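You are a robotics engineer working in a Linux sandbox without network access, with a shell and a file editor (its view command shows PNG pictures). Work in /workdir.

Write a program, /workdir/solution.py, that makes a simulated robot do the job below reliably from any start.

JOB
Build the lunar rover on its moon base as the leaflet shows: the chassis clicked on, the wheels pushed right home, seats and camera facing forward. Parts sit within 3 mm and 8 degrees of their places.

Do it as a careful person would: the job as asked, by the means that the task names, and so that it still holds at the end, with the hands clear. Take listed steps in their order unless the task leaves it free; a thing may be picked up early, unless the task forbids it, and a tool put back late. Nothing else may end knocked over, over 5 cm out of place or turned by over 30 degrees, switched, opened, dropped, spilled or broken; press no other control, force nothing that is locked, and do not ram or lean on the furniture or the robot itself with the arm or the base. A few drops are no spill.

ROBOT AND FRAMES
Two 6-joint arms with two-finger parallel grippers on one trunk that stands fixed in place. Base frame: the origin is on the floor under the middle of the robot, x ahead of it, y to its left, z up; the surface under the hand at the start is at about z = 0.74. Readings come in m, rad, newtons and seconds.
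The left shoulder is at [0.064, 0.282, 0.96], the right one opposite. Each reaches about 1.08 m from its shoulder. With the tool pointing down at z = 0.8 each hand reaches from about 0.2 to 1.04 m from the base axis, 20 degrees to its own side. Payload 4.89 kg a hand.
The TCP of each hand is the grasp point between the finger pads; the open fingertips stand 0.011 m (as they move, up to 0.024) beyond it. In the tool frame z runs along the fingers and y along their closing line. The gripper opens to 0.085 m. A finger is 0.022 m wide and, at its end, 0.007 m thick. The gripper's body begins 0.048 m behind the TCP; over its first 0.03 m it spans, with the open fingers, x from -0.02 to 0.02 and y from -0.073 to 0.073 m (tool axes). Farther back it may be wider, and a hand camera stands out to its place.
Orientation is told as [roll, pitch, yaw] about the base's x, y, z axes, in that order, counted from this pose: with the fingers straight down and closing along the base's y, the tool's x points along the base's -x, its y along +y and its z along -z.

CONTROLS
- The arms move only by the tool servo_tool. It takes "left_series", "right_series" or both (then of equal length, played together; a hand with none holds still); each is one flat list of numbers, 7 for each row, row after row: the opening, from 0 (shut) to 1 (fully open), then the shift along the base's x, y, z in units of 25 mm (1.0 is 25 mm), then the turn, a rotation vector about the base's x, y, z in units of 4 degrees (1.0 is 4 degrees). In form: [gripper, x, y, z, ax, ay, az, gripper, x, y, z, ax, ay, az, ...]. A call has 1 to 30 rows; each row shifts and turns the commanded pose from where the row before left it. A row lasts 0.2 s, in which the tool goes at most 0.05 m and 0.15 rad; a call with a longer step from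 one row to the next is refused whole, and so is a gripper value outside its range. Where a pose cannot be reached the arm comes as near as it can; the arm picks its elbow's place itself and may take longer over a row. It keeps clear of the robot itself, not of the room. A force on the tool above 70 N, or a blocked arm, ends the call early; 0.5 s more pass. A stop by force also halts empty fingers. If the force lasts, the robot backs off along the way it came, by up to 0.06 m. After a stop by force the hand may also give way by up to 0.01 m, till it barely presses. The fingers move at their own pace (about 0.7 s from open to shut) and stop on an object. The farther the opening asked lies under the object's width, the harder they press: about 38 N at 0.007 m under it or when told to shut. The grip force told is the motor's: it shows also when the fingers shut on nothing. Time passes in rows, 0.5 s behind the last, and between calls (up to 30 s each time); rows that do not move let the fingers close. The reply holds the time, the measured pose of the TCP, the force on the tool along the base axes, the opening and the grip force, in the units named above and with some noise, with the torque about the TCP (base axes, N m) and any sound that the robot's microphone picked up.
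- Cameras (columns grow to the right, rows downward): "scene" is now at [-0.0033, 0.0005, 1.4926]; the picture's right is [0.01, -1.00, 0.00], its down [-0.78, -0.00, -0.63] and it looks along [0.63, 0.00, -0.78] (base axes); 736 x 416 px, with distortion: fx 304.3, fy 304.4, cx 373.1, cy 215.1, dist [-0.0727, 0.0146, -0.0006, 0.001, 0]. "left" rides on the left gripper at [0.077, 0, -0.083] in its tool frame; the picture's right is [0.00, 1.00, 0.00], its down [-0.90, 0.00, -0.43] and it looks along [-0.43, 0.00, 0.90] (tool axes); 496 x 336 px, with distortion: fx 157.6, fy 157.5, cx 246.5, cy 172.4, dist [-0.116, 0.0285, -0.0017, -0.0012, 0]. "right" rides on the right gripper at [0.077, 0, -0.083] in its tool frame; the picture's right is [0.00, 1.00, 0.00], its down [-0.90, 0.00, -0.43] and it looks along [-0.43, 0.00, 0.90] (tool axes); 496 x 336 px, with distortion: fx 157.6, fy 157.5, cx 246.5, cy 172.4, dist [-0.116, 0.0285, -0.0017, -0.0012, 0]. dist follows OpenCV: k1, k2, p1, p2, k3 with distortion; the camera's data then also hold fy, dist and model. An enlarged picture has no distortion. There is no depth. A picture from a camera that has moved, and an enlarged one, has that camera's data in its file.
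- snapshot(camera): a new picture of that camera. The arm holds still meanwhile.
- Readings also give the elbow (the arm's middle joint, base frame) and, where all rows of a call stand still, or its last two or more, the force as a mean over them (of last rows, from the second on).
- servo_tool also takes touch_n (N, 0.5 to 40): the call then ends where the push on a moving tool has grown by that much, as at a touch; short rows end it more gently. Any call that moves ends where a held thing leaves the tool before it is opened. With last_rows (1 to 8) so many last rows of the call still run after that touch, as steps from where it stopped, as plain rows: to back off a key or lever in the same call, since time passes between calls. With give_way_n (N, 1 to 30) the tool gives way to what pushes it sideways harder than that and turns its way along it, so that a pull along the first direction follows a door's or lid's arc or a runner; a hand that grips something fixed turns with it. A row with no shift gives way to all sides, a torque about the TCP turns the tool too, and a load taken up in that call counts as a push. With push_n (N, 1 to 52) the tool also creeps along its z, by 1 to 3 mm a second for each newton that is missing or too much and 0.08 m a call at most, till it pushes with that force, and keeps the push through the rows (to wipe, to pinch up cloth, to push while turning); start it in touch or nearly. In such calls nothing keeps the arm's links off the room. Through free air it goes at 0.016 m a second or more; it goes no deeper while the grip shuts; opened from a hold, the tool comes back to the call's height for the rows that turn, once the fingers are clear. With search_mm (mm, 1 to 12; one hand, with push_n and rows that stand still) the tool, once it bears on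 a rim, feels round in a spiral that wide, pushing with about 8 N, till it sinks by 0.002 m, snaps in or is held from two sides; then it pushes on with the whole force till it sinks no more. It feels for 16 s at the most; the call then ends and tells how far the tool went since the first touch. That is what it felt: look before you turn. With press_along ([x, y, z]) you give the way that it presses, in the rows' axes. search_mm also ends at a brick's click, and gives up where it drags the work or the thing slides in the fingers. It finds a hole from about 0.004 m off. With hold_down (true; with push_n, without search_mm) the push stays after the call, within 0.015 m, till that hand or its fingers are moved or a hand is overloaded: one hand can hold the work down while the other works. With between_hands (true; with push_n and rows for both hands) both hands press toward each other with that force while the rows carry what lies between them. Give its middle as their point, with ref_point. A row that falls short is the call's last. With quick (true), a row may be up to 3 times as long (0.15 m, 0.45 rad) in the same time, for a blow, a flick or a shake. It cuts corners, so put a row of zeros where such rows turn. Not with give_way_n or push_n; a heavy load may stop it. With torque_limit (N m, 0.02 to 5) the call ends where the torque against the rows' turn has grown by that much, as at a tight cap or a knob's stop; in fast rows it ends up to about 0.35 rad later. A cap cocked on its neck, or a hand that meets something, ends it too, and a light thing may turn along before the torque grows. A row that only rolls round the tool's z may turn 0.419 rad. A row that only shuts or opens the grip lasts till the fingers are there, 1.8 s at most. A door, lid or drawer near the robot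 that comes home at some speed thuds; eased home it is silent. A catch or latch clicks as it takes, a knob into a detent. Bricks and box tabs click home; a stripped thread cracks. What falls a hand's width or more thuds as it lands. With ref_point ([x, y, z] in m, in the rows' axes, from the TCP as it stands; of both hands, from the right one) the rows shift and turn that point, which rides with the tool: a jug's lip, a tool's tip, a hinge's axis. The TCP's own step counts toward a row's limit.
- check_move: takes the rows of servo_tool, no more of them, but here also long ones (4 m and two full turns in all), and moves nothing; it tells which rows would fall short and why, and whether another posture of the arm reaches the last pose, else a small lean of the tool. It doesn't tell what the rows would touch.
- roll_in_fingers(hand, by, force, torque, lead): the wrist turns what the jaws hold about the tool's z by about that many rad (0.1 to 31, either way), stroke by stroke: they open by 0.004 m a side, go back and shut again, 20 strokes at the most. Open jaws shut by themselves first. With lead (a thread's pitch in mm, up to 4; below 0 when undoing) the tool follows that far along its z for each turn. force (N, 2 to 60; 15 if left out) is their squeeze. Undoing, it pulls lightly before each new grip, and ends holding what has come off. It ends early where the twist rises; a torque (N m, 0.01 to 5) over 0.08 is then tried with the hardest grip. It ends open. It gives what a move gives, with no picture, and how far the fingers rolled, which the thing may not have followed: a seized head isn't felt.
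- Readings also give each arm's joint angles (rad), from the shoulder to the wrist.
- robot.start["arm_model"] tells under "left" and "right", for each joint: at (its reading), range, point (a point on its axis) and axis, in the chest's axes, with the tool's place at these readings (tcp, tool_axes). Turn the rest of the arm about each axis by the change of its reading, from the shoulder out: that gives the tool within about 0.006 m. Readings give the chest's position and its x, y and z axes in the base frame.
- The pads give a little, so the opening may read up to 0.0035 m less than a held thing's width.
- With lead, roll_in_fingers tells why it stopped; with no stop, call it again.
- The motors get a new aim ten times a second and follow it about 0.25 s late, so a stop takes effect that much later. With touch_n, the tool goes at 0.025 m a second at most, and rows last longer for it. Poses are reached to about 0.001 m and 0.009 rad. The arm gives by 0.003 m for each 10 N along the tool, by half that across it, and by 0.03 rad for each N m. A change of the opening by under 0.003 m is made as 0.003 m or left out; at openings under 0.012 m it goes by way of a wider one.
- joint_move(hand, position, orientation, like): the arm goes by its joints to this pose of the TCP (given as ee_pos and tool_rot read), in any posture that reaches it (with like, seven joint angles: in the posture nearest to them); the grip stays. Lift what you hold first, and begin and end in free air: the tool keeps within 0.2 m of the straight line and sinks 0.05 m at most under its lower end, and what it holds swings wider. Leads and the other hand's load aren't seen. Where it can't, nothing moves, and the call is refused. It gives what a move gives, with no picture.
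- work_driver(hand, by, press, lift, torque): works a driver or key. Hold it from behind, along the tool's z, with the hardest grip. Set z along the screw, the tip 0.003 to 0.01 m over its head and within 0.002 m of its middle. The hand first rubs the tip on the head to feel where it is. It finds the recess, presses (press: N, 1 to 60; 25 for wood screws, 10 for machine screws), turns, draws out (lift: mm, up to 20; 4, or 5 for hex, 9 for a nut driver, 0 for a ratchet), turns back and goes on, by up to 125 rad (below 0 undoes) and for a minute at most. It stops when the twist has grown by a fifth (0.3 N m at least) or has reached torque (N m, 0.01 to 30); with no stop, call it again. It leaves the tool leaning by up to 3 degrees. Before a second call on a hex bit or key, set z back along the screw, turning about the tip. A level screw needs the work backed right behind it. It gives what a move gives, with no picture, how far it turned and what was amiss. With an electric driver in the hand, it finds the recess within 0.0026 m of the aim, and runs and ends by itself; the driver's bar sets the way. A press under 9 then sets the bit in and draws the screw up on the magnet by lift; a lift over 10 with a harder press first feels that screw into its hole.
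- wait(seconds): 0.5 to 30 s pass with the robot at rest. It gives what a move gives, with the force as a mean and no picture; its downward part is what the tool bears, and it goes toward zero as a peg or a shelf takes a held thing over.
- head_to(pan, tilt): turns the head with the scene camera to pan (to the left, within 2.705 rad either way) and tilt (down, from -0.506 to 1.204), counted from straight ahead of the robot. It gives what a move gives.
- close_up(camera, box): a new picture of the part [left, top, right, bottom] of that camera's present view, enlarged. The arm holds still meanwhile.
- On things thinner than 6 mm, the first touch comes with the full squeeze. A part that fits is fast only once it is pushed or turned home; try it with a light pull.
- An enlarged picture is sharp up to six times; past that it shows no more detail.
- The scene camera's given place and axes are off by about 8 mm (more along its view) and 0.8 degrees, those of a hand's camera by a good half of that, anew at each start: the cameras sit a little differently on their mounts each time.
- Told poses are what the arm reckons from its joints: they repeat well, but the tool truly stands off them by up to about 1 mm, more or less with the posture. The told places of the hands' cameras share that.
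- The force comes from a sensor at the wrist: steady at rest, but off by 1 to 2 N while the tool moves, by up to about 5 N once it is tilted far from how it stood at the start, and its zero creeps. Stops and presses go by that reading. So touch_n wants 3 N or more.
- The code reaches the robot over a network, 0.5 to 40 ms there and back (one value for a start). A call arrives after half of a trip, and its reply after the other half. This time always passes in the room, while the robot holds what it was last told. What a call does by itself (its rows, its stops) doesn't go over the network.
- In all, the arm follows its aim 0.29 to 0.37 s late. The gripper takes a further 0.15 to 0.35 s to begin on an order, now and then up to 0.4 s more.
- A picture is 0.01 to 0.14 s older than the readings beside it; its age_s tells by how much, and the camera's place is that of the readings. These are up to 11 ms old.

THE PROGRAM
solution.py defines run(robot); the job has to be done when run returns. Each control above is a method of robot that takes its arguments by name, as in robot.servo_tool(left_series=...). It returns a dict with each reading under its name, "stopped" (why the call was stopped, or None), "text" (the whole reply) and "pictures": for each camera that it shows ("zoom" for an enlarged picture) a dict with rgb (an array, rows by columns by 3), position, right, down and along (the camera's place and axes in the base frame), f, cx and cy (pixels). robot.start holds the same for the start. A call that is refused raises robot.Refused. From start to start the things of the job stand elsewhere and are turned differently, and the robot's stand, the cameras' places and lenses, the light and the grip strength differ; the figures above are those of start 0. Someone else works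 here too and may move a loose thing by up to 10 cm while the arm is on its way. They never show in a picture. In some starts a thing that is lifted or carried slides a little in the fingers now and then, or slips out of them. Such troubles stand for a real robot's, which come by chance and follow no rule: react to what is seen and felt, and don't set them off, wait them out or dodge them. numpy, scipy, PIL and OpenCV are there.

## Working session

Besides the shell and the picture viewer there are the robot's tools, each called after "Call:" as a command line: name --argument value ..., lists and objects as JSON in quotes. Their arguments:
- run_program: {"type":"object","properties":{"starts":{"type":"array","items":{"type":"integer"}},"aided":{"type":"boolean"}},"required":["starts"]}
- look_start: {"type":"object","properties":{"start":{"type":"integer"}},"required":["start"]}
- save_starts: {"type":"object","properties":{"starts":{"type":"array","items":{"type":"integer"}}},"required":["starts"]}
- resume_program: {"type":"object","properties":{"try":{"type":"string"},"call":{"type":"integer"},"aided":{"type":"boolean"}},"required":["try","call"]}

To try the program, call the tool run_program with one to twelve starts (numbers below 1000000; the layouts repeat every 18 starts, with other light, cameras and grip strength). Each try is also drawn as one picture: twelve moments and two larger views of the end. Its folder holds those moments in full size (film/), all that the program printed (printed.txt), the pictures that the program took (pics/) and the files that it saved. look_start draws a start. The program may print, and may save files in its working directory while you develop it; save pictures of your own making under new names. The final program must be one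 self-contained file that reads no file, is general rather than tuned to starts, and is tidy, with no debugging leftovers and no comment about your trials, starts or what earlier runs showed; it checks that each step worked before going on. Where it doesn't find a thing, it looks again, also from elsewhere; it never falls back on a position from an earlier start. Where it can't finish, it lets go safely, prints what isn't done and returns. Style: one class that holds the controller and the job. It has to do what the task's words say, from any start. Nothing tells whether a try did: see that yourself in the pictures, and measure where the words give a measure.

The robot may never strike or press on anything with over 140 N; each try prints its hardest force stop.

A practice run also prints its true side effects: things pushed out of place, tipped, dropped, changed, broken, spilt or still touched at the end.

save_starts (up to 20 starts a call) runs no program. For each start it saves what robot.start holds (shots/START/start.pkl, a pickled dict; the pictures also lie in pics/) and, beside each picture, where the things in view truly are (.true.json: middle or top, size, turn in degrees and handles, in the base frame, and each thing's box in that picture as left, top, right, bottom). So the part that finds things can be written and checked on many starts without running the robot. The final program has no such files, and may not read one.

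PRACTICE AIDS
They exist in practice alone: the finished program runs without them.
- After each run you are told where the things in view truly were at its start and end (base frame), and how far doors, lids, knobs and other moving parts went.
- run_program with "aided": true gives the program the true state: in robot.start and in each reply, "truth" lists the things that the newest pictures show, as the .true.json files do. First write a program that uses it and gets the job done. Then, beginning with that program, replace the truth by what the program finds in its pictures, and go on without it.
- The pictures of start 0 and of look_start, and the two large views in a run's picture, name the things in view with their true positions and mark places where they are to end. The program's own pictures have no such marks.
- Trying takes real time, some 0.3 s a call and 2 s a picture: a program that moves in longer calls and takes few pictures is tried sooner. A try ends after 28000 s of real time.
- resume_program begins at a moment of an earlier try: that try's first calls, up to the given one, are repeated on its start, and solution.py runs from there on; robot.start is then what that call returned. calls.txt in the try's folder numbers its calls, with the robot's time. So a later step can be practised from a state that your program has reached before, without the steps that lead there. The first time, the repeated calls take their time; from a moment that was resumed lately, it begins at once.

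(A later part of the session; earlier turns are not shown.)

```bash
cd /workdir/dev; cat models.py; cat find.py; cat debug.py; cat drop.py; cat build.py
```

```text
from find import *

# ---------------------------------------------------------------- the kit (mm; +x is the rover's rear)

SOCKET = frame(3.3, 6.3, 0, -EZ)
PEGS = [(-86, 0), (-55, 0), (-26, 0), (9, -14.5), (9, 14.5), (52, 0)]
AXLES = (-64.4, 64.4)

MODELS = dict(
    mat=thing([box(400, 160, (-8, 0), "mat")], gap=12),
    leaflet=thing([box(210, (0, 282), (-1, 0), "white")], gap=10),
    base=thing(
        [box(125, 85, (18.6, 19.1), "grey"), box(125, 85, (0, 18.6), sharp=False)]
        + [solid for x, r in ((-30, 4.2), (30, 6.2)) for solid in (
            drum(2, (x, 0), (19.1, 40), 9, "black"), drum(2, (x, 0), (40, 47), r, "grey"),
            drum(2, (x, 0), (47, 48), (r, r - 1), "grey"))], gap=4),
    chassis=thing(
        [box(100, 28, (0, 12), "grey", 0.3), drum(2, (88, 0), (12, 23.5), 3.8, "black")]
        + [box((x - 3, x + 3), (y - 6, y + 6), (12, 19.5), "black") for x, y in PEGS]
        + [drum(1, (x, 6), (-y, y), r, sharp=False) for x in AXLES for y, r in ((34, 5.5), (52.5, 3.3))], gap=3),
    wheel=thing(
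        [drum(2, (0, 0), (-7, 7), 24, "black"), drum(2, (0, 0), (-9, -7), (22.2, 24), "black"),
         drum(2, (0, 0), (7, 9), (24, 22.2), "black"), drum(2, (0, 0), (-9.05, 9.05), 17.7, sharp=False),
         drum(2, (0, 0), (-9.1, 9.1), 8, "red", sharp=False)],
        [line for side in SIDES for r in (17.7, 8) for line in circle(9.1 * side, r)], gap=2.5),
    seat=thing(
        [box(12, 12.5, (0, 12), "navy", 0.3), box((7, 12), 12.5, (12, 39), "navy", 1)],
        SOCKET + [((7, -10, z + e), (7, 10, z + e), -EX) for z in (19, 26, 33) for e in (-1.4, 1.4)]),
    console=thing([box(7, 15, (0, 30), "black", 0.3), box((7, 14.5), 10, (25.1, 29.2), "red", 1)], SOCKET),
    chest=thing(
        [box(13, 18, (0, 20), "orange", 0.3)],
        SOCKET + [line for y in (-13.5, -10.5, 10.5, 13.5) for line in (
            ((-13, y, 20), (13, y, 20), EZ), ((13, y, 0), (13, y, 20), EX), ((-13, y, 0), (-13, y, 20), -EX))]),
    camera=thing(
        [box(7, 10, (0, 23), "white", 0.3), box((-14, 10), 10, (23, 37.7), "white", 0.4),
         drum(0, (0, 30.1), (-23, -14), 6.2, "black")], SOCKET),
    battery=thing([box(16, 19, (0, 22), "gold", 0.3), box(3, 6, (22, 29.5), "black")], SOCKET),
    roof=thing(
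        [box(13, 23, (0, 11), "navy"), box(20, 28, (11, 13.7), "navy", sharp=False), box(20, 28, (13.7, 14.2), "navy")],
        SOCKET + frame(18.4, 26.3, 14.2, EZ),
        fine_lines=[line for i in range(-2, 2) for j in range(-3, 3)
                    for line in cell(9.5 * i + 4.75, 8.9 * j + 4.45, 4.15, 3.85, 14.2)]),
    mast=thing(
        [drum(2, (0, 0), (0, 14), 10, "grey"), drum(2, (0, 0), (14, 18), (10, 6), "grey"),
         drum(2, (0, 0), (18, 62), 6, "grey"), drum(2, (0, 0), (62, 71.5), 3.5, "grey")], circle(0, 4.3)),
    dish=thing(
        [drum(2, (0, 0), (0, 12), 8, "white"), drum(2, (0, 0), (12, 17.2), (8, 24), "white"),
         drum(2, (0, 0), (17.2, 25.7), 24, "white"), drum(2, (0, 0), (25.7, 30.8), (2.3, 1.9), "red")], circle(0, 4)),
)

AROUND = np.c_[np.cos(np.arange(8) * np.pi / 4), np.sin(np.arange(8) * np.pi / 4), np.zeros(8)]
FACES = np.r_[np.eye(3), -np.eye(3)]


def leanings(ups):
    """These axis directions, and each of them leant over in eight ways, as on the mat's edge."""
    return [up + 0.38 * np.roll(way, np.abs(up).argmax() + 1) for up in ups for way in [0 * EZ, *AROUND]]


def meridian(last):
    return [(np.sin(t), 0, np.cos(t)) for t in np.radians(np.arange(0, last + 1, 10))]


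TURNS = dict(
    chassis=postures(leanings([EZ])[:1], 5), wheel=postures(meridian(90), 10), mast=postures(meridian(130), 12),
    dish=postures(meridian(180), 15), **{k: postures(leanings(FACES), 15) for k in ("seat", "console", "camera")},
    **{k: postures(leanings(FACES[[0, 1, 2, 5]]), 15) for k in ("chest", "battery", "roof")})

# The merit at which a part counts as seen from afar; those that a smaller one could be taken for come first.
SEEN = dict(chassis=0.6, dish=0.7, roof=0.58, wheel=0.52, chest=0.62, battery=0.68, camera=0.7, seat=0.63, console=0.64,
            mast=0.6)
LOOKALIKES = dict(seat=["roof"], console=["wheel"], camera=["dish"], battery=["chest"])

LEAFLET_TURNS = postures([EZ], 3)[75:106] @ turn(np.radians(70) * EX)

# The patches by which each part may be pinched: the closing axis, and the box between the pads.
GRIPS = dict(
    chassis=[(1, box(14, 28, (0, 12)))],
    wheel=[(1, box(1, 24, 7))],
    seat=[(axis, box(12, 12.5, (0, 12))) for axis in (0, 1)],
    console=[(1, box(7, 15, (0, 30))), (0, box((-7, 14.7), 9, (25.5, 29)))],
    chest=[(axis, box(13, 18, (0, 20))) for axis in (0, 1)],
    camera=[(1, box((-12, 9), 10, (18, 38))), (0, box((-23, 10), 4, (26, 34)))],
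    battery=[(axis, box(16, 19, (0, 22))) for axis in (0, 1)],
    roof=[(axis, patch) for axis in (0, 1) for patch in (box(20, 28, (11, 14.2)), box(13, 23, (0, 10)))],
    mast=[(1, box(1, 6, (28, 58)))],
    dish=[(1, box(1, 24, (17.2, 25.7)))],
)

# The turns that leave each part the same.
SAME = {kind: pose(postures([EZ], step)) for kind, step in dict(
    base=360, chassis=360, seat=360, console=360, camera=360, chest=180, battery=180, roof=180,
    wheel=15, mast=15, dish=15).items()}
SAME["wheel"] = np.r_[SAME["wheel"], SAME["wheel"] @ pose(turn(np.pi * EY))]


def place(name, kind, at, way=-EZ, depth=7.5, rot=np.eye(3), on=None):
    """Where a part belongs (given from the chassis' foot, kept from the base's), its way on, and how deep it goes."""
    return Record(name=name, kind=kind, home=pose(rot, np.add(at, (0, 0, 40)) * MM), way=way, depth=depth * MM, on=on,
                  slack=(3.6 if way[2] else 2.5) * MM)


STEPS = [
    place("chassis", "chassis", (0, 0, 0), depth=8),
    *[place(f"{end} {hand} wheel", "wheel", (x, 43 * side, 6), -side * EY, 18.5, turn(np.pi / 2 * EX))
      for end, x in zip(("front", "rear"), AXLES) for hand, side in zip(("left", "right"), SIDES)],
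    *[place(f"{hand} seat", "seat", (9, 14.5 * side, 12)) for hand, side in zip(("left", "right"), SIDES)],
    place("console", "console", (-26, 0, 12)),
    place("chest", "chest", (-55, 0, 12)),
    place("camera", "camera", (-86, 0, 12)),
    place("battery", "battery", (52, 0, 12)),
    place("roof", "roof", (52, 0, 34), on="battery"),
    place("mast", "mast", (88, 0, 12), depth=11.5),
    place("dish", "dish", (88, 0, 74), depth=9.5, on="mast"),
]
from core import *
from scipy import sparse

# For each paint: stretches of tint (log red/green, log blue/green), each with its range of brightness.
PAINTS = dict(
    mat=[((-0.17, 0.15), (-0.28, 0.23), (50, 200)), ((-0.22, 0.18), (-0.5, 0.4), (1, 60))],
    wood=[((0.08, -0.27), (0.29, -0.47), (20, 260))],
    navy=[((-0.3, 0.4), (-0.65, 0.6), (10, 170)), ((-0.06, 0.26), (-0.3, 0.7), (25, 200))],
    black=[((-0.1, 0.08), (0.1, -0.12), (1, 85))],
    grey=[((-0.07, 0.05), (0.07, -0.11), (35, 240))],
    white=[((-0.05, 0.03), (0.07, -0.11), (65, 260))],
    gold=[((0.05, -0.6), (0.45, -1.8), (15, 260))],
    orange=[((0.45, -0.25), (0.9, -0.6), (20, 260)), ((0.7, -0.2), (0.95, -1.1), (20, 150))],
    red=[((0.5, -0.05), (1.2, -0.25), (20, 260))],
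)
CHANNELS = ["", *PAINTS]


def tints(image):
    """Each pixel's tint, freed of the camera's colour cast where the mat shows it, and its brightness."""
    red, green, blue = (cv2.GaussianBlur(np.float32(colour), (0, 0), 0.7) + 3 for colour in cv2.split(image))
    u, v, light = np.log(red / green), np.log(blue / green), (red + green + blue) / 3 - 2
    lit_mat = (np.hypot(u + 0.23, v - 0.19) < 0.14) & (light > 70)
    if lit_mat.mean() > 0.04:
        u, v = u - np.median(u[lit_mat]) - 0.23, v - np.median(v[lit_mat]) + 0.19
    return u, v, light


def paint_maps(u, v, light):
    """For each paint, how well (0 to 1) each pixel speaks for a thing of that paint; under "", for any thing."""
    spread = 0.055 + 1.5 / light
    like = {}
    for paint, stretches in PAINTS.items():
        for (u0, v0), (u1, v1), (dim, bright) in stretches:
            du, dv = u1 - u0, v1 - v0
            t = np.clip(((u - u0) * du + (v - v0) * dv) / (du * du + dv * dv), 0, 1)
            off = ((u - u0 - t * du) ** 2 + (v - v0 - t * dv) ** 2) / spread ** 2
            off += (np.log(np.clip(light, dim, bright) / light) / 0.2) ** 2
            like[paint] = np.maximum(like.get(paint, 0), np.exp(-off / 2))
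    ground = np.maximum(like["mat"], like["wood"])
    thing = np.max([like[p] for p in like if p not in ("mat", "wood")], 0) + 0.03
    maps = {p: (0.7 * like[p] + 0.3 * thing) / (ground + thing) for p in like}
    return maps | {"": thing / (ground + thing), "mat": like["mat"] / (ground + thing)}


def cues(seen):
    """A level's maps (0 to 255), stacked: edges in eight directions, then the paints."""
    if not seen.stack:
        stack, colours = np.zeros((8 + len(CHANNELS), *seen.image.shape[:2]), np.uint8), tints(seen.image)
        for k, t in enumerate(np.arange(8) * np.pi / 8):
            sureness = edge_strength(seen.tensor, np.float32([np.cos(t), np.sin(t)]))[1]
            stack[k] = 255 * np.minimum(cv2.GaussianBlur(sureness, (0, 0), 0.9), 1)
        for top in range(0, len(seen.image), 64):
            paints = paint_maps(*(layer[top:top + 64] for layer in colours))
            stack[8:, top:top + 64] = [255 * paints[paint] for paint in CHANNELS]
        seen.stack.append(stack)
    return seen.stack[0]


def hit_plane(view, uv, height):
    """Where the rays through these pixels meet the level plane(s)."""
    ray = np.concatenate([(uv - view.centre) / view.f, np.ones_like(uv[..., :1])], -1) @ view.camera[:3, :3].T
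    eye = view.camera[:3, 3]
    return eye + ray * ((height - eye[2]) / np.minimum(ray[..., 2], -1e-3))[..., None]


def skin_samples(model, poses, view):
    """The surface samples' pixels, the channels of their paints, and their weights (0: unseen)."""
    eye = carry(inv(poses), view.camera[None, :3, 3])
    facing = np.sum(unit(eye - model.skin) * model.skin_normal, -1)
    weight = np.where(facing > 0.2, facing, 0) * ~shaded(model.hulls, model.skin + model.skin_normal * 0.3 * MM, eye, 0)
    channel = 8 + np.array([CHANNELS.index(p) for p in model.skin_paint])
    points = carry(poses, model.skin)
    return points, np.broadcast_to(channel, weight.shape), weight * (model.skin_paint != "")


def search(model, turns, view, point, radius, floor, keep):
    """The poses that suit the view best, among those of these turns that rest on the floor near the point."""
    seen = level(view, point, model.grain)
    rough = model.rough
    height = floor - ((rough.points - model.middle) @ turns[:, 2].T).min(0)
    centre = project(seen, point)[0]

    def standing(uv):
        return pose(turns, hit_plane(seen, uv, height) - turns @ model.middle)

    poses = standing(centre)
    points, weight = outline(rough, carry(inv(poses), seen.camera[None, :3, 3])[:, 0])
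    uv, _, normal = edge_pixels(rough, poses, carry(poses, points), seen)
    channel = np.round(np.arctan2(normal[..., 1], normal[..., 0]) * 8 / np.pi).astype(int) % 8
    skin, skin_channel, skin_weight = skin_samples(rough, poses, seen)
    uv = np.round(np.concatenate([uv, project(seen, skin)[0]], 1)).astype(int)
    channel = np.c_[channel, skin_channel]
    weight = np.concatenate([share * w / (w.sum(1, keepdims=True) + 1)
                             for share, w in ((0.65, weight), (0.35, skin_weight))], 1)
    reach = int(radius * seen.f / project(seen, point)[1][2]) + 1
    stack = cues(seen)
    rows = np.nonzero(weight)[0]
    uv, channel, weight = uv[weight > 0], channel[weight > 0], weight[weight > 0]
    low, high = uv.min(0) - reach, uv.max(0) + reach + 1
    xs, ys = (np.clip(np.arange(low[k], high[k]), 0, stack.shape[2 - k] - 1) for k in (0, 1))
    patches = np.lib.stride_tricks.sliding_window_view(stack[:, ys[:, None], xs], (2 * reach + 1,) * 2, (1, 2))
    cells, columns = np.unique(np.ravel_multi_index((channel, *(uv - low - reach).T[::-1]), patches.shape[:3]),
                               return_inverse=True)
    table = sparse.csr_matrix((weight.astype(np.float32), (rows, columns)), (len(turns), len(cells)))
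    cells = np.unravel_index(cells, patches.shape[:3])
    scores = np.hstack([table @ patches[..., line, :][cells] for line in range(2 * reach + 1)])
    offsets = np.stack(np.unravel_index(scores.argmax(1), patches.shape[3:])[::-1], -1) - reach
    best = np.argsort(-scores.max(1))[:keep]
    return standing(centre + offsets)[best]


def merit(model, poses, views, grain):
    """How well (0 to 1) each pose suits the views: its edges and paints are there, and its faces are plain."""
    poses = np.reshape(poses, (-1, 4, 4))
    sums = np.zeros((4, len(poses)))
    for view in views:
        seen = level(view, carry(poses, model.middle[None]).mean((0, 1)), model.grain)
        points, channel, weight = skin_samples(model, poses, seen)
        uv = project(seen, points)[0]
        weight = weight * in_picture(seen, uv) * unscreened(seen, points)
        x, y = np.moveaxis(np.round(uv).astype(int) * (weight > 0)[..., None], -1, 0)
        plain = weight * model.plain
        paint, clutter = cues(seen)[channel, y, x] / 255, cues(seen)[:8, y, x].max(0) / 255
        sums += np.sum([weight * paint, weight, plain * clutter, plain], 2)
    painted, cluttered = sums[::2] / (sums[1::2] + 1)
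    return 0.7 * support(model, poses, views, grain) + 0.3 * painted - 0.25 * (cluttered - 0.2)


def disc(radius):
    return cv2.getStructuringElement(cv2.MORPH_ELLIPSE, (2 * int(radius) + 1,) * 2)


def table_edge(view, mat):
    """How far the table reaches before the mat's middle; the mat's y points away from the robot."""
    depths = np.arange(0.17, 0.34, 0.002)
    grid = np.array([[(x, -depth, -0.008) for x in np.linspace(-0.4, 0.4, 40)] for depth in depths])
    light = np.log(sample(view.rgb, project(view, carry(mat, grid))[0]).mean(2) + 20)
    drop = np.median(light[:-3] - light[3:], 1)
    return depths[np.argmax(drop > 0.6 * drop.max()) + 2]


def spots(model, view, floor, region):
    """The points within the region that show a patch of about the model's size and paint, the likeliest first."""
    middle = hit_plane(view, np.array(view.rgb.shape[1::-1]) / 2, floor)
    seen = level(view, middle, 2 * min(model.grain, 2 * MM))
    things, own = cues(seen)[[8, 8 + CHANNELS.index(model.solids[0].paint)]] / np.float32(255)
    size = model.size * seen.f / project(seen, middle)[1][2]
    taken = cv2.morphologyEx(np.uint8(cv2.GaussianBlur(things, (0, 0), 2) > 0.4), cv2.MORPH_OPEN, disc(2 * size))
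    for other, at in view.screens:
        for solid in other.solids:
            cv2.fillConvexPoly(taken, cv2.convexHull(project(seen, carry(at, corners(solid)))[0].astype(np.int32)), 1)
    table = cv2.fillConvexPoly(np.zeros_like(taken), cv2.convexHull(project(seen, region)[0].astype(np.int32)), 1)
    free = table > cv2.dilate(taken, disc(2))
    response = cv2.GaussianBlur(own * free, (0, 0), 0.5 * size) - 0.3 * cv2.GaussianBlur(things * free, (0, 0), 1.5 * size)
    peaks = np.argwhere((response == cv2.dilate(response, disc(0.7 * size))) & (response > 0.03))
    peaks = peaks[np.argsort(-response[tuple(peaks.T)])]
    return hit_plane(seen, peaks[:, ::-1], floor + model.middle[2])


def postures(ups, yaw_step, yaw_range=360):
    """The turns that point each of these directions of a model upward, at every yaw."""
    ups = unit(np.array(ups, float) + [0, 1e-6, 0])
    tips = turn(unit(np.cross(ups, EZ)) * np.radians(angle(ups, EZ))[:, None])
    yaws = turn(np.outer(np.radians(np.arange(0, yaw_range, yaw_step)), EZ))
    return (yaws @ tips[:, None]).reshape(-1, 3, 3)
from job import *
import pickle, time, traceback, resource
np.set_printoptions(precision=2, suppress=True, linewidth=200)
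_LOG = open('log.txt', 'w'); _T0 = time.time(); _VIEWS = []; _ME = []
def log(*a): print(f'{time.time()-_T0:4.0f} #{_CALLS[0]:3d}', *a, file=_LOG, flush=True)
_CALLS = [0]; _TRUTH = [None]
class _Robot:
    def __init__(s, r): s.r = r; s.start = r.start; s.Refused = r.Refused
    def __getattr__(s, n):
        def f(**k):
            out = getattr(s.r, n)(**k); _CALLS[0] += 1
            if out.get('truth'): _TRUTH[0] = out['truth']
            extra = [l for l in out['text'].split('\n') if n == 'servo_tool' and l and not l.startswith(('t:', 'left_', 'right_', 'chest', 'head', 'left joints', 'right joints', 'truth'))]
            if extra and not (len(extra) == 1 and 'changed by as much' in extra[0]): log('   >', str(extra)[:330])
            return out
        return f
def _wrap(owner, name, after):
    fn = getattr(owner, name) if owner else globals()[name]
    def w(*a, **k):
        t = time.time(); r = fn(*a, **k); after(r, time.time() - t, *a, **k); return r
    setattr(owner, name, w) if owner else globals().__setitem__(name, w)
_KIND = dict(block='battery')
_MID = dict(seat=[0,0,19.5],console=[4,0,15],camera=[-6.5,0,19],chest=[0,0,10],battery=[0,0,15],roof=[0,0,7],mast=[0,0,36],dish=[0,0,15.5],wheel=[0,0,0],chassis=[0,0,12],base=[0,0,24])
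def _err(kind, at):
    c = carry(at, np.array([_MID[kind]]) * MM)[0]
    ts = [t for t in _TRUTH[0] or [] if _KIND.get(t['name'].split()[-1], t['name'].split()[-1]) == kind]
    return f"err {np.round(min([(c - t['centre']) * 1e3 for t in ts], key=np.linalg.norm), 1)}" if ts else ''
def _name(model): return next((k for k in MODELS if MODELS[k] is model), 'rover')
B = RoverBuilder
_wrap(None, 'locate', lambda r, dt, room, kind, views, *a: len(views) > 1 and log(f' locate {kind} n{len(views)} m{r.merit:.2f} lead{r.lead:.2f} T{angle(r.at[:3,2],EZ):.0f}', centre(r) * 1e3, _err(kind, r.at), f'{dt:.1f}s'))
_wrap(None, 'find_flat', lambda r, dt, kind, *a: log(f' flat {kind} {r[1]:.2f}', r[0][:3, 3] * 1e3))
_wrap(None, 'transfers', lambda r, dt, room, part, *a: log(f' plan {part.kind}', f"side{r[0].side} ax{r[0].axis} c{r[0].cost:.1f} tilt {angle(r[0].pick[:3,2],-EZ):.0f}/{angle((r[0].goal@inv(r[0].held))[:3,2],-EZ):.0f}" if r else 'NONE', f'{dt:.1f}s'))
_SUP = []
_wrap(None, 'support', lambda r, dt, m, p, *a: _SUP.append((float(r.max()), np.reshape(p, (-1, 4, 4))[r.argmax()])) or _SUP.__delitem__(slice(0, -4)))
def _inh(r, dt, model, at, view):
    tool = view.tool
    if r is None: return log(' in_fingers NONE', _SUP[-1][0])
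    c = lambda P: carry(inv(tool) @ P, model.middle[None])[0] * 1e3
    sc = _LAST[0]
    log(f' held d{np.round(c(r)-c(at),1)} r{np.degrees(tool[:3,1] @ differences(at,r)[1]):.1f} sup {sc[0]:.2f}/{sc[1:6].max():.2f}/{sc[6:].max():.2f}', _err(_name(model), r))
_LAST = [None]
_wrap(None, 'support', lambda r, dt, *a: _LAST.__setitem__(0, r))
_wrap(None, 'realign', lambda r, dt, model, at, view, up=1: up != 1 and log(f' realign d{np.round((r[0]-at)[:3,3]*1e3,1)} s{r[1]:.2f}', _err(_name(model), r[0])))
_wrap(None, 'in_fingers', _inh)
_wrap(B, 'sight_rover', lambda r, dt, s, v, p: log(f' rover d{np.round((carry(_SUP[-1][1],p[None])[0]-p)*1e3,1)[:2]} yaw{np.degrees(_SUP[-1][1][1,0]):.2f} sup {_SUP[-1][0]:.2f}', _err('base', s.base.at)))
_FIT = [None]
_wrap(None, 'fit', lambda r, dt, *a: _FIT.__setitem__(0, r[0]))
_wrap(B, 'in_place', lambda r, dt, s, part, step, v: (len(v) == 1 or not r) and log(f" in_place {step.name} n{len(v)} {r}", _LAST[0]))
B.TRIES = 5
_wrap(B, 'calibrate_hand', lambda r, dt, s, h: log('calib', h.name, h.mount[:3, 3] * 1e3, _err('base', s.base.at)))
_wrap(B, 'spot', lambda r, dt, s, v, n: log('spot', n, f'{dt:.0f}s', ' '.join(f"{p.kind}{'' if p.at is None else np.round(centre(p)[:2]*1e3).astype(int)}" for p in s.parts if not p.step), 'mem', resource.getrusage(0).ru_maxrss // 1000))
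_wrap(B, 'take', lambda r, dt, s, part, way: log(f" took {part.kind} w{s.now[s.hands[way.side].name+'_width']*1e3:.1f} f{s.now[s.hands[way.side].name+'_finger_force']}"))
def _play(r, dt, s, hand, poses, **o):
    if o and (r or 'push_n' in o):
        rel = (inv(s.base.at) @ s.tool(hand) @ (hand.held if hand.load else shift(0, 0, fingertip(hand.opening))))[:3, 3] * 1e3 - [0, 0, 40]
        log('  contact', *o.values(), np.round(rel, 1), 'F', np.round(s.base.at[:3, :3].T @ s.now[hand.name + '_ft_force'], 1))
_wrap(B, 'play', _play)
_b = B.build
def _build(s, step): log('STEP', step.name); return _b(s, step)
B.build = _build
_w = B.work
def _work(s):
    try: return _w(s)
    except Exception as e: log('SETBACK', repr(e), 'sup', _SUP and _SUP[-1][0], [f.name for f in traceback.extract_tb(e.__traceback__) if not f.name.startswith(('_', 'w'))]); raise
B.work = _work
_wrap(B, 'snap', lambda v, dt, s, hand, *a: _VIEWS.append(dict(call=_CALLS[0], rgb=v.rgb, f=v.f, centre=v.centre, told=v.told, camera=v.camera, tool=v.tool, opening=hand.opening, side=hand.side,
      held=hand.held if hand.load else None, load=hand.load and hand.load.kind, truth=_TRUTH[0], things=[(t.kind, t.at, bool(getattr(t, 'step', 0))) for t in s.things()])))
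def run(robot):
    me = RoverBuilder(_Robot(robot))
    try: me.run()
    finally:
        log('END', [s.name for s in me.open_steps()], 't', me.now['t']); pickle.dump(_VIEWS, open('views.pkl', 'wb'))
import random as _random
_R = _random.Random(); _DROP = set(_R.sample(['wheel','seat','console','chest','camera','battery','roof','mast','dish'], 4)); _ARMED = [False]
log('will drop', _DROP)
_p2 = B.play; _t2 = B.travel
def _travel(s, hand, goal):
    _ARMED[0] = bool(hand.load) and hand.load.kind in _DROP
    try: return _t2(s, hand, goal)
    finally: _ARMED[0] = False
def _play2(s, hand, poses, **o):
    if _ARMED[0] and hand.load and len(poses) > 3:
        _ARMED[0] = False; _DROP.discard(hand.load.kind)
        k = _R.choice([_R.randint(1, 5), _R.randint(1, len(poses))]); _p2(s, hand, poses[:k], **o)
        at = s.tool(hand) @ hand.held
        log('SETBACK-DROP', hand.load.kind, k, len(poses), at[:3, 3] * 1e3, 'in base', (inv(s.base.at) @ at)[:3, 3] * 1e3)
        s.robot.servo_tool(**{hand.name + '_series': [min(1, (hand.opening + .009) / OPEN), 0, 0, 0, 0, 0, 0] * 3})
        return _p2(s, hand, [hand.aim] * 3)
    return _p2(s, hand, poses, **o)
B.travel = _travel; B.play = _play2
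import sys,re
out=[]
for n in('core','find','models','plan','see','job'):
    s=open(f'/workdir/dev/{n}.py').read()
    s=re.sub(r'^from (core|find|models|plan|see) import \*\n','',s,flags=re.M).replace('from scipy import sparse\n','')
    out.append(s.strip('\n'))
s='\n\n\n'.join(out).replace('from scipy.spatial import KDTree','from scipy import sparse\nfrom scipy.spatial import KDTree')+'\n'
s=re.sub(r'\n{4,}','\n\n\n',s)
for extra in sys.argv[1:]: s+='\n\n'+re.sub(r'^from job import \*\n','',open(f'/workdir/dev/{extra}.py').read(),flags=re.M)
open('/workdir/solution.py','w').write(s); compile(s,'s','exec'); print(len(s.split('\n')),'lines')
```

```bash
cd /workdir/dev; cat core.py; cat lg.sh sm.py rv.py; ls ../runs | tail -12
```

```text
import collections
import contextlib
import functools
import itertools
from types import SimpleNamespace as Record

import cv2
import numpy as np
from scipy.spatial import KDTree
from scipy.spatial.transform import Rotation

MM = 0.001
TABLE, MAT = 0.74, 0.008
EX, EY, EZ = np.eye(3)
SIDES = (-1, 1)
ANYHOW = np.eye(6)
LEVEL = ANYHOW[[0, 1, 5]]


# ---------------------------------------------------------------- poses

def unit(v):
    return v / (np.linalg.norm(v, axis=-1, keepdims=True) + 1e-12)


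def turn(vector):
    return Rotation.from_rotvec(vector).as_matrix()


def pose(rot=np.eye(3), at=(0, 0, 0)):
    rot, at = np.asarray(rot, float), np.asarray(at, float)
    out = np.zeros(np.broadcast_shapes(rot.shape[:-2], at.shape[:-1]) + (4, 4))
    out[..., :3, :3], out[..., :3, 3], out[..., 3, 3] = rot, at, 1
    return out


def shift(*at):
    return pose(at=at if len(at) == 3 else at[0])


def inv(p):
    return np.linalg.inv(p)


def carry(p, points):
    """The points, given in the frame of the pose(s) p, in the outer frame."""
    return points @ np.swapaxes(p[..., :3, :3], -1, -2) + p[..., None, :3, 3]


def angle(a, b):
    return np.degrees(np.arccos(np.clip(np.sum(unit(a) * unit(b), -1), -1, 1)))


# ---------------------------------------------------------------- shapes (given in mm)

def box(x, y, z, paint="", bevel=0.0, sharp=True):
    """A block; a single figure reaches to both sides. Only a sharp solid's edges are looked for."""
    span = np.array([(-s, s) if np.isscalar(s) else sorted(s) for s in (x, y, z)]) * MM
    return Record(form="box", span=span, paint=paint, bevel=bevel * MM, sharp=sharp)


def drum(axis, centre, span, radius, paint="", sharp=True):
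    """A cylinder or cone along an axis; centre holds its other two coordinates."""
    foot = np.insert(np.array(centre, float), axis, 0) * MM
    return Record(form="drum", axis=axis, foot=foot, span=np.array(span) * MM,
                  radius=np.resize(radius, 2) * MM, paint=paint, sharp=sharp)


def border(polygon, normal):
    """The printed lines round a polygon on a face with this normal."""
    return [(a, b, normal) for a, b in zip(polygon, np.roll(polygon, -1, 0))]


def frame(x, y, z, normal):
    return border([(-x, -y, z), (x, -y, z), (x, y, z), (-x, y, z)], normal)


def cell(x, y, half_x, half_y, z):
    """The middles of the four borders of a printed cell."""
    return ([((x + side * half_x, y - 1, z), (x + side * half_x, y + 1, z), EZ) for side in SIDES]
            + [((x - 1, y + side * half_y, z), (x + 1, y + side * half_y, z), EZ) for side in SIDES])


def circle(z, radius):
    t = np.linspace(0, 2 * np.pi, round(2 * radius), endpoint=False)
    radius /= np.cos(t[1] / 2)
    return border(np.c_[radius * np.cos(t), radius * np.sin(t), np.full_like(t, z)], EZ if z > 0 else -EZ)


def steps(a, b, gap):
    """The middles of the equal pieces, about gap long, of the way from a to b."""
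    count = max(1, round(np.linalg.norm(np.subtract(b, a)) / gap))
    return a + np.multiply.outer((np.arange(count) + 0.5) / count, np.subtract(b, a))


def ring(solid, count):
    """Radial and tangent directions round a drum."""
    u, v = np.roll(np.eye(3), -solid.axis - 1, 0)[:2]
    t = (np.arange(count)[:, None] + 0.5) * 2 * np.pi / count
    return u * np.cos(t) + v * np.sin(t), v * np.cos(t) - u * np.sin(t)


def planes(solid):
    """Outward normals and offsets of the planes that bound a solid."""
    if solid.form == "box":
        return np.r_[-np.eye(3), np.eye(3)], np.r_[-solid.span[:, 0], solid.span[:, 1]]
    along, radial = np.eye(3)[solid.axis], ring(solid, 12)[0]
    side = unit(radial - along * np.diff(solid.radius) / np.diff(solid.span))
    rim = solid.foot + along * solid.span[0] + radial * solid.radius[0]
    return np.r_[side, [-along, along]], np.r_[np.sum(side * rim, 1), -solid.span[0], solid.span[1]]


def corners(solid):
    if solid.form == "box":
        return np.array(list(itertools.product(*solid.span)))
    along, radial = np.eye(3)[solid.axis], ring(solid, 12)[0]
    return np.concatenate([solid.foot + along * h + radial * r for h, r in zip(solid.span, solid.radius)])


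def solid_edges(solid, gap):
    """Rows of: point, tangent, the two faces' normals, rounding radius, side (for a drum's limbs)."""
    if solid.form == "box":
        inner = solid.span + [solid.bevel, -solid.bevel]
        for k, i, j in itertools.product(range(3), (0, 1), (0, 1)):
            a, b = (k + 1) % 3, (k + 2) % 3
            ends = np.zeros((2, 3))
            ends[:, k], ends[:, a], ends[:, b] = inner[k], inner[a, i], inner[b, j]
            for p in steps(*ends, gap):
                yield *p, *np.eye(3)[k], *np.eye(3)[a] * (2 * i - 1), *np.eye(3)[b] * (2 * j - 1), solid.bevel, 0
        return
    along = np.eye(3)[solid.axis]
    slope = (np.diff(solid.radius) / np.diff(solid.span))[0]
    for i in (0, 1):
        for radial, tangent in zip(*ring(solid, max(8, round(2 * np.pi * solid.radius[i] / gap)))):
            p = solid.foot + along * solid.span[i] + radial * solid.radius[i]
            yield *p, *tangent, *along * (2 * i - 1), *unit(radial - along * slope), 0, 0
    if abs(slope) < 0.3:
        for h, side in itertools.product(steps(*solid.span, gap), (-1, 1)):
            yield *(solid.foot + along * h), *along, *np.zeros(6), np.interp(h, solid.span, solid.radius), side


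def solid_skin(solid, gap):
    """Rows of: a point of the surface, its normal."""
    if solid.form == "box":
        for k, i in itertools.product(range(3), (0, 1)):
            grid = [solid.span[a, i:i + 1] if a == k else steps(*solid.span[a], gap) for a in range(3)]
            for p in itertools.product(*grid):
                yield *p, *np.eye(3)[k] * (2 * i - 1)
        return
    along = np.eye(3)[solid.axis]
    slope = (np.diff(solid.radius) / np.diff(solid.span))[0]
    rings = [(h, np.interp(h, solid.span, solid.radius), None) for h in steps(*solid.span, gap / np.hypot(1, slope))]
    rings += [(solid.span[i], r, along * (2 * i - 1)) for i in (0, 1) for r in steps(0, solid.radius[i], gap)]
    for h, r, normal in rings:
        for radial in ring(solid, max(3, round(2 * np.pi * r / gap)))[0]:
            yield *(solid.foot + along * h + radial * r), *(unit(radial - along * slope) if normal is None else normal)


def inside(hulls, points, margin=0.0):
    return np.any([(points @ n.T < d + margin).all(-1) for n, d in hulls], 0)


def shape(solids, lines=(), gap=2.0):
    """A thing's model: its solids, and samples of its edges and its surface.

    lines are printed borders: (start, end, the face's normal).
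    """
    gap *= MM
    hulls = [planes(s) for s in solids]
    edges, owner, skin, paint = [], [], [], []
    for k, solid in enumerate(solids):
        others = [h for h in hulls if h is not hulls[k]] or [(np.zeros((1, 3)), np.full(1, -1.0))]
        rows = np.array(list(solid_edges(solid, gap)))
        corner = rows[:, :3] + (rows[:, 6:9] + rows[:, 9:12]) * rows[:, 12:13]
        first, second = rows[:, 6:9] * 0.3 * MM, rows[:, 9:12] * 0.3 * MM
        a, b, both = (inside(others, corner + d) for d in (first - second, second - first, first + second))
        rows = rows[((rows[:, 13] != 0) | ~((a & b) | ((a | b) & ~both))) & solid.sharp]
        edges += list(rows)
        owner += [k] * len(rows)
        rows = np.array(list(solid_skin(solid, 2 * gap)))
        rows = rows[~inside(others, rows[:, :3] + rows[:, 3:] * 0.3 * MM)]
        skin += list(rows)
        paint += [solid.paint] * len(rows)
    for start, end, normal in lines:
        for p in steps(np.multiply(start, MM), np.multiply(end, MM), gap):
            edges.append((*p, *unit(np.subtract(end, start)), *normal, *normal, 0, 0))
            owner.append(-1)
    edges, skin = np.array(edges), np.array(skin)
    points = np.r_[skin[:, :3], edges[edges[:, 13] == 0, :3]]
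    middle = (points.min(0) + points.max(0)) / 2
    plain = (KDTree(edges[:, :3]).query(skin[:, :3])[0] > 2.5 * MM) & (np.array(paint) != "gold")
    return Record(solids=solids, hulls=hulls, round=all(solid.form == "drum" for solid in solids),
                  point=edges[:, :3], tangent=edges[:, 3:6], face_a=edges[:, 6:9], face_b=edges[:, 9:12],
                  rounding=edges[:, 12], limb=edges[:, 13], owner=np.array(owner),
                  skin=skin[:, :3], skin_normal=skin[:, 3:], skin_paint=np.array(paint), plain=plain, points=points,
                  middle=middle, size=np.linalg.norm(points - middle, axis=1).mean(), grain=0.55 * gap)


def thing(solids, lines=(), gap=2.0, fine_lines=()):
    """A model with a rougher one for searching."""
    return Record(**vars(shape(solids, [*lines, *fine_lines], gap)), rough=shape(solids, lines, 2 * gap))


def shaded(hulls, points, eye, margin, owner=None):
    """Which points have one of the solids, grown by margin, between them and the eye."""
    hidden = np.zeros(points.shape[:-1], bool)
    for k, (normal, offset) in enumerate(hulls):
        here, there = (np.float32(ends) @ np.float32(normal.T) - np.float32(offset + margin) for ends in (points, eye))
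        t = here / (here - there + 1e-12)
        enter = np.where(here > 0, np.where(there > 0, 2, t), 0).max(-1)
        leave = np.where(there > 0, t, 1).min(-1)
        hidden = hidden | (enter < leave) & (True if owner is None else owner != k)
    return hidden


def outline(model, eye):
    """The edge samples as seen from the eye(s) (model's frame): their places, and weights (0: unseen)."""
    eye = eye[..., None, :]
    sight = unit(eye - model.point)
    a, b = np.sum(model.face_a * sight, -1), np.sum(model.face_b * sight, -1)
    middle = unit(model.face_a + model.face_b)
    side = unit(np.cross(model.tangent, sight))
    side *= np.where(model.limb != 0, model.limb, np.sign(np.sum(side * middle, -1)))[..., None]
    contour = a * b <= 0
    points = model.point + model.rounding[:, None] * np.where(contour[..., None], side, middle)
    crease = 0.5 * np.clip((np.minimum(a, b) - 0.08) / 0.15, 0, 1)
    weight = np.where(contour, 1.0, crease) * np.sqrt(1.001 - np.sum(model.tangent * sight, -1) ** 2)
    return points, weight * ~shaded(model.hulls, points, eye, -0.25 * MM, model.owner)


# ---------------------------------------------------------------- pictures

def as_view(picture, mount=np.eye(4)):
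    """An undistorted picture with its camera's pose, as told and as corrected by the mount."""
    u, _, vt = np.linalg.svd(np.array([picture[k] for k in ("right", "down", "along")], float).T)
    told = pose(u @ vt, picture["position"])
    return Record(rgb=picture["rgb"], f=picture["f"], centre=np.array([picture["cx"], picture["cy"]]),
                  told=told, camera=told @ mount, levels={}, screens=[])


def project(view, points):
    q = (points - view.camera[:3, 3]) @ view.camera[:3, :3]
    return q[..., :2] / np.maximum(q[..., 2:], 0.01) * view.f + view.centre, q


def sample(image, uv):
    flat = uv.reshape(-1, 2).astype(np.float32)
    rows = np.resize(flat, (-(-len(flat) // 1024), 1024, 2))
    out = cv2.remap(image, rows, None, cv2.INTER_LINEAR).reshape((-1,) + image.shape[2:])
    return out[:len(flat)].reshape(uv.shape[:-1] + image.shape[2:])


def level(view, point, grain):
    """The view at about this many metres to a pixel at the point, with its gradients' tensor."""
    native = project(view, point)[1][2] / view.f
    scale = 2 ** (max(0, round(2 * np.log2(max(grain / native, 0.1)))) / 2)
    if scale not in view.levels:
        image = cv2.resize(view.rgb, None, fx=1 / scale, fy=1 / scale, interpolation=cv2.INTER_AREA)
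        tensor = np.zeros((*image.shape[:2], 4), np.float32)
        for colour in cv2.split(image):
            smooth = cv2.GaussianBlur(np.float32(colour), (0, 0), 0.9 if scale == 1 else 0.6)
            gx, gy = (cv2.Scharr(smooth, cv2.CV_32F, dx, 1 - dx) / 32 for dx in (1, 0))
            for k, (a, b) in enumerate(((gx, gx), (gx, gy), (gy, gy), (smooth, 1))):
                tensor[..., k] += a * b / 3
        view.levels[scale] = Record(image=image, tensor=tensor, f=view.f / scale,
                                    centre=(view.centre + 0.5) / scale - 0.5, stack=[])
    return Record(**vars(view.levels[scale]), camera=view.camera, screens=view.screens)


def edge_strength(tensor, normal):
    """The gradient across an edge with this normal, and how surely (0 to 1) such an edge is there."""
    nx, ny = normal[..., 0], normal[..., 1]
    across = np.maximum(tensor[..., 0] * nx * nx + 2 * tensor[..., 1] * nx * ny + tensor[..., 2] * ny * ny, 0)
    aligned = across / (tensor[..., 0] + tensor[..., 2] + 1e-3)
    floor = (0.9 + 0.018 * tensor[..., 3]) ** 2
    return np.sqrt(across), across / (across + floor) * aligned ** 4


def in_picture(view, uv):
    return ((uv > 3) & (uv < np.array(view.tensor.shape[1::-1]) - 4)).all(-1)


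def unscreened(view, points):
    """Which of the points no other known thing hides."""
    free = np.ones(points.shape[:-1], bool)
    for model, at in view.screens:
        back = inv(at)
        free &= ~shaded(model.hulls, carry(back, points), carry(back, view.camera[None, :3, 3]), 1.2 * MM)
    return free


def edge_pixels(model, poses, points, view):
    """The edge samples' pixels, their places in the camera's frame, and the edges' normals in the picture."""
    uv, q = project(view, points)
    tangent = model.tangent @ np.swapaxes(poses[:, :3, :3], 1, 2) @ view.camera[:3, :3]
    along = unit(tangent[..., :2] * q[..., 2:] - q[..., :2] * tangent[..., 2:])
    return uv, q, np.stack([-along[..., 1], along[..., 0]], -1)


def match_edges(model, poses, view, reach):
    """For the model at each pose, looks for the picture's edges within reach pixels of its own.

    Gives for each sample: the miss (pixels), how sure it is, the sample's weight, its place, and
    the miss's gradient by that place.
    """
    eye = view.camera[:3, 3]
    points, weight = outline(model, carry(inv(poses), eye[None])[:, 0])
    points = carry(poses, points)
    uv, q, normal = edge_pixels(model, poses, points, view)
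    weight = weight * in_picture(view, uv) * unscreened(view, points)
    seen = weight > 0
    offsets = np.arange(-np.ceil(reach) - 1, np.ceil(reach) + 2)
    miss, sure = np.zeros(weight.shape), np.zeros(weight.shape)
    if seen.any():
        n = normal[seen][:, None]
        slope, strength = edge_strength(sample(view.tensor, uv[seen][:, None] + offsets[:, None] * n), n)
        before, here, after = slope[:, :-2], slope[:, 1:-1], slope[:, 2:]
        peak = (here >= before) & (here > after)
        where = offsets[1:-1] + peak * 0.5 * (after - before) / np.maximum(2 * here - before - after, 1e-6)
        strength = strength[:, 1:-1] * peak
        liking = strength * np.sqrt(here / (here.max(1, keepdims=True) + 1e-6)) * np.exp(-(where / reach) ** 2)
        best = np.arange(len(here)), liking.argmax(1)
        miss[seen], sure[seen] = where[best], strength[best]
    inward = -np.sum(normal * q[..., :2], -1, keepdims=True) / q[..., 2:]
    gradient = np.concatenate([normal, inward], -1) * (view.f / q[..., 2:]) @ view.camera[:3, :3].T
    return Record(miss=miss, sure=sure, weight=weight, points=points, gradient=gradient, uv=uv)


def trust(found, reach):
    return found.weight * found.sure / (1 + (found.miss / (0.35 * reach)) ** 2) ** 2


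def fit(model, poses, views, grains, ways=ANYHOW):
    """Draws each pose onto the edges in the views, from coarse to fine grain (m to a pixel).

    ways holds the moves that it may make, each as a shift and a turn about its middle. Round things don't spin.
    """
    poses = np.array(poses, float).reshape(-1, 4, 4)
    ways = np.array(ways) / np.repeat([1, model.size], 3)
    for grain in grains:
        levels = [level(v, carry(poses, model.middle[None]).mean((0, 1)), grain) for v in views]
        for reach in (5, 3.5, 2.5):
            pivot = carry(poses, model.middle[None])
            found = [match_edges(model, poses, v, reach) for v in levels]
            f = Record(**{k: np.concatenate([getattr(m, k) for m in found], 1) for k in vars(found[0])})
            rows = np.concatenate([f.gradient, np.cross(f.points - pivot, f.gradient)], -1) @ ways.T
            damping, miss = 0.05 * np.mean(f.gradient ** 2) * np.eye(len(ways)), f.miss
            for spread in (2.0, 1.0, 1.0):
                weighted = np.swapaxes(rows * trust(f, reach * spread)[..., None], 1, 2)
                amounts = np.linalg.solve(weighted @ rows + damping, weighted @ miss[..., None])
                f.miss = miss - (rows @ amounts)[..., 0]
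            step, axis = amounts[..., 0] @ ways, poses[:, :3, 2] * model.round
            step[:, 3:] -= axis * np.sum(axis * step[:, 3:], 1, keepdims=True)
            poses = shift(pivot[:, 0] + step[:, :3]) @ pose(turn(step[:, 3:])) @ shift(-pivot[:, 0]) @ poses
    return poses


def support(model, poses, views, grain):
    """For each pose, the share of its visible edges that the views show in their place."""
    poses = np.reshape(poses, (-1, 4, 4))
    hits = total = 0
    for view in views:
        f = match_edges(model, poses, level(view, carry(poses, model.middle[None]).mean((0, 1)), grain), 2.0)
        hits = hits + np.sum(f.weight * np.minimum(1, 1.3 * f.sure) * np.exp(-(f.miss / 1.3) ** 2), 1)
        total = total + f.weight.sum(1)
    return hits / (total + 1)


def mosaic(pictures):
    """One view from overlapping enlargements that one camera took from one place."""
    f = np.median([p["f"] for p in pictures])
    corners = np.array([(np.array([(0, 0), p["rgb"].shape[1::-1]]) - (p["cx"], p["cy"])) * f / p["f"]
                        for p in pictures])
    centre = -corners[:, 0].min(0)
    size = tuple(int(n) for n in corners[:, 1].max(0) + centre)
    total, weights = np.zeros(size[::-1] + (3,), np.float32), np.zeros(size[::-1] + (1,), np.float32)
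    for p in pictures:
        k = f / p["f"]
        warp = np.array([[k, 0, centre[0] - k * p["cx"]], [0, k, centre[1] - k * p["cy"]]])
        ramps = [np.minimum(np.arange(n), np.arange(n)[::-1]) ** 2 for n in p["rgb"].shape[:2]]
        weight = cv2.warpAffine(np.outer(*ramps).astype(np.float32), warp, size)[..., None]
        total += cv2.warpAffine(p["rgb"], warp, size, flags=cv2.INTER_CUBIC, borderMode=cv2.BORDER_REPLICATE) * weight
        weights += weight
    rgb = np.round(total / np.maximum(weights, 1e-6)).astype(np.uint8)
    return dict(pictures[0], rgb=rgb, f=f, cx=centre[0], cy=centre[1])


def calibrate(views, things, grains, doubt):
    """Finds how the views' camera sits on its mount, together with the things' poses.

    things holds (model, pose, ways); doubt is the mount's expected error (3 shifts, 3 turns).
    The views are corrected in place; gives the mount and the poses.
    """
    mount, poses = inv(views[0].told) @ views[0].camera, [at for _, at, _ in things]
    for grain, reach in itertools.product(grains, (5, 3.5, 2.5)):
        count = 6 + 6 * len(things)
        stiff, pull = np.zeros((count, count)), np.zeros(count)
        for view, (k, (model, _, ways)) in itertools.product(views, enumerate(things)):
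            f = match_edges(model, poses[k][None], level(view, poses[k][:3, 3], grain), reach)
            gradient, points, axes = f.gradient[0], f.points[0], view.camera[:3, :3]
            rows = np.zeros((len(points), count))
            rows[:, :6] = -np.c_[gradient @ axes, np.cross(points - view.camera[:3, 3], gradient) @ axes]
            rows[:, 6 * k + 6:6 * k + 12] = np.c_[gradient, np.cross(points - poses[k][:3, 3], gradient)] * ways.sum(0)
            weighted = rows.T * trust(f, 1.5 * reach)[0] / 4
            stiff, pull = stiff + weighted @ rows, pull + weighted @ f.miss[0]
        prior = 1 / np.square(doubt)
        pull[:6] -= prior * np.r_[mount[:3, 3], Rotation.from_matrix(mount[:3, :3]).as_rotvec()]
        step = np.linalg.solve(stiff + np.diag(np.r_[prior, np.full(count - 6, 1e3)]), pull).reshape(-1, 6)
        mount = mount @ pose(turn(step[0, 3:]), step[0, :3])
        poses = [pose(turn(s[3:]) @ at[:3, :3], at[:3, 3] + s[:3]) for s, at in zip(step[1:], poses)]
        for view in views:
            view.camera = view.told @ mount
    return mount, poses
#!/bin/bash
grep -v " flat \| rover d" /workdir/runs/$1/log.txt | cut -c1-${2:-200}
"""summary of debug logs: python sm.py RUNPREFIX"""
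import sys,glob,re
for d in sorted(glob.glob(f'/workdir/runs/{sys.argv[1]}*')):
    try: L=open(d+'/log.txt').read().split('\n')
    except OSError: continue
    print('==',d.split('/')[-1],L[-2][-60:] if len(L)>1 else '', [l.split('mem')[1] for l in L if 'mem ' in l][-1:])
    step=''; n=0; notes=[]
    def flush():
        if n>1 or notes: print(f'   {step}: probes {n}',' | '.join(notes))
    for l in L:
        t=l[10:].strip(); c=l[5:10].strip()
        if t.startswith('STEP'): flush(); step=c+' '+t[5:]; n=0; notes=[]
        elif t.startswith('contact 4.5'): n+=1
        elif t.startswith(('SETBACK','>','in_fingers NONE')) or 'plan' in t and 'NONE' in t: notes.append(c+' '+t[:150])
        elif t.startswith('plan') and max(map(int,re.search(r'tilt (\d+)/(\d+)',t).groups()))>25: notes.append(t[5:-5])
        elif t.startswith('locate') and int(re.search(r' n(\d)',t).group(1))>2: notes.append(t[:40])
        elif t.startswith('in_place'):
            v=[float(x) for x in re.search(r'\[(.*)\]',t).group(1).split()]
            if 'False' in t or max(v[:2])<.5: notes.append(t)
        elif t.startswith('rover') and float(re.search(r'sup ([\d.]+)',t).group(1))<.56: notes.append(t[:45])
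        elif t.startswith('realign') and float(re.search(r' s([\d.]+)',t).group(1))<.48: notes.append(t[:45])
        elif t.startswith('held'):
            dd=max(abs(float(x)) for x in re.search(r'd\[(.*?)\]',t).group(1).split()); e=re.search(r'err \[(.*?)\]',t)
            s=float(re.search(r'sup ([\d.]+)',t).group(1))
            if dd>1.5 or s<.42 or e and max(abs(float(x)) for x in e.group(1).split())>2: notes.append(t)
    flush()
"""helpers to replay recorded hand views"""
from job import *
import pickle,glob
from mont import mont
def load(run):
    d=glob.glob(f'/workdir/runs/{run}*')[0]
    return pickle.load(open(d+'/views.pkl','rb'))
def view(v):
    w=Record(rgb=v['rgb'],f=v['f'],centre=v['centre'],told=v['told'],camera=v['camera'],levels={},screens=[],tool=v['tool'])
    w.hand=[(Record(hulls=[planes(s) for s in fingers(v['opening'])],solids=[]),v['tool'])]
    w.screens=list(w.hand)
    return w
def overlay(v,items=None,scale=2,extra=()):
    w=view(v)
    im=cv2.resize(np.ascontiguousarray(w.rgb),None,fx=scale,fy=scale,interpolation=cv2.INTER_CUBIC)
    if items is None:
        items=[(MODELS[k],at) for k,at,_ in v['things'] if k not in('mat','leaflet')]
        if v['load']: items.append((MODELS[v['load']],v['tool']@v['held']))
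    for i,(model,T) in enumerate(items):
        if not shows(w,carry(T,model.rough.points)).any(): continue
        w.screens=w.hand+[x for j,x in enumerate(items) if j!=i and shows(w,carry(x[1],x[0].rough.points)).any()]
        f=match_edges(model,T[None],level(w,T[:3,3],0),2.5)
        for uv,wt,s,m in zip(f.uv[0],f.weight[0],f.sure[0],f.miss[0]):
            if wt>0:
                p=((uv+0.5)*scale-0.5)*16
                cv2.circle(im,(int(p[0]),int(p[1])),16,(0,255,0) if s>0.4 and abs(m)<1.5 else (255,0,255),-1,cv2.LINE_AA,4)
    cv2.putText(im,str(v['call']),(5,20),0,0.7,(255,255,0),2)
    return im
if __name__=='__main__':
    import sys
    V={v['call']:v for v in load(sys.argv[1])}
    calls=[int(c) for c in sys.argv[2].split(',')]
    sc=float(sys.argv[3]) if len(sys.argv)>3 else 1.5
    mont([overlay(V[c],scale=sc) for c in calls],2 if sc>1 else 3,'/tmp/o.png')
025_start109
025_start110
025_start111
025_start112
025_start113
025_start114
026_start118
026_start119
026_start120
026_start122
026_start123
026_start124
```

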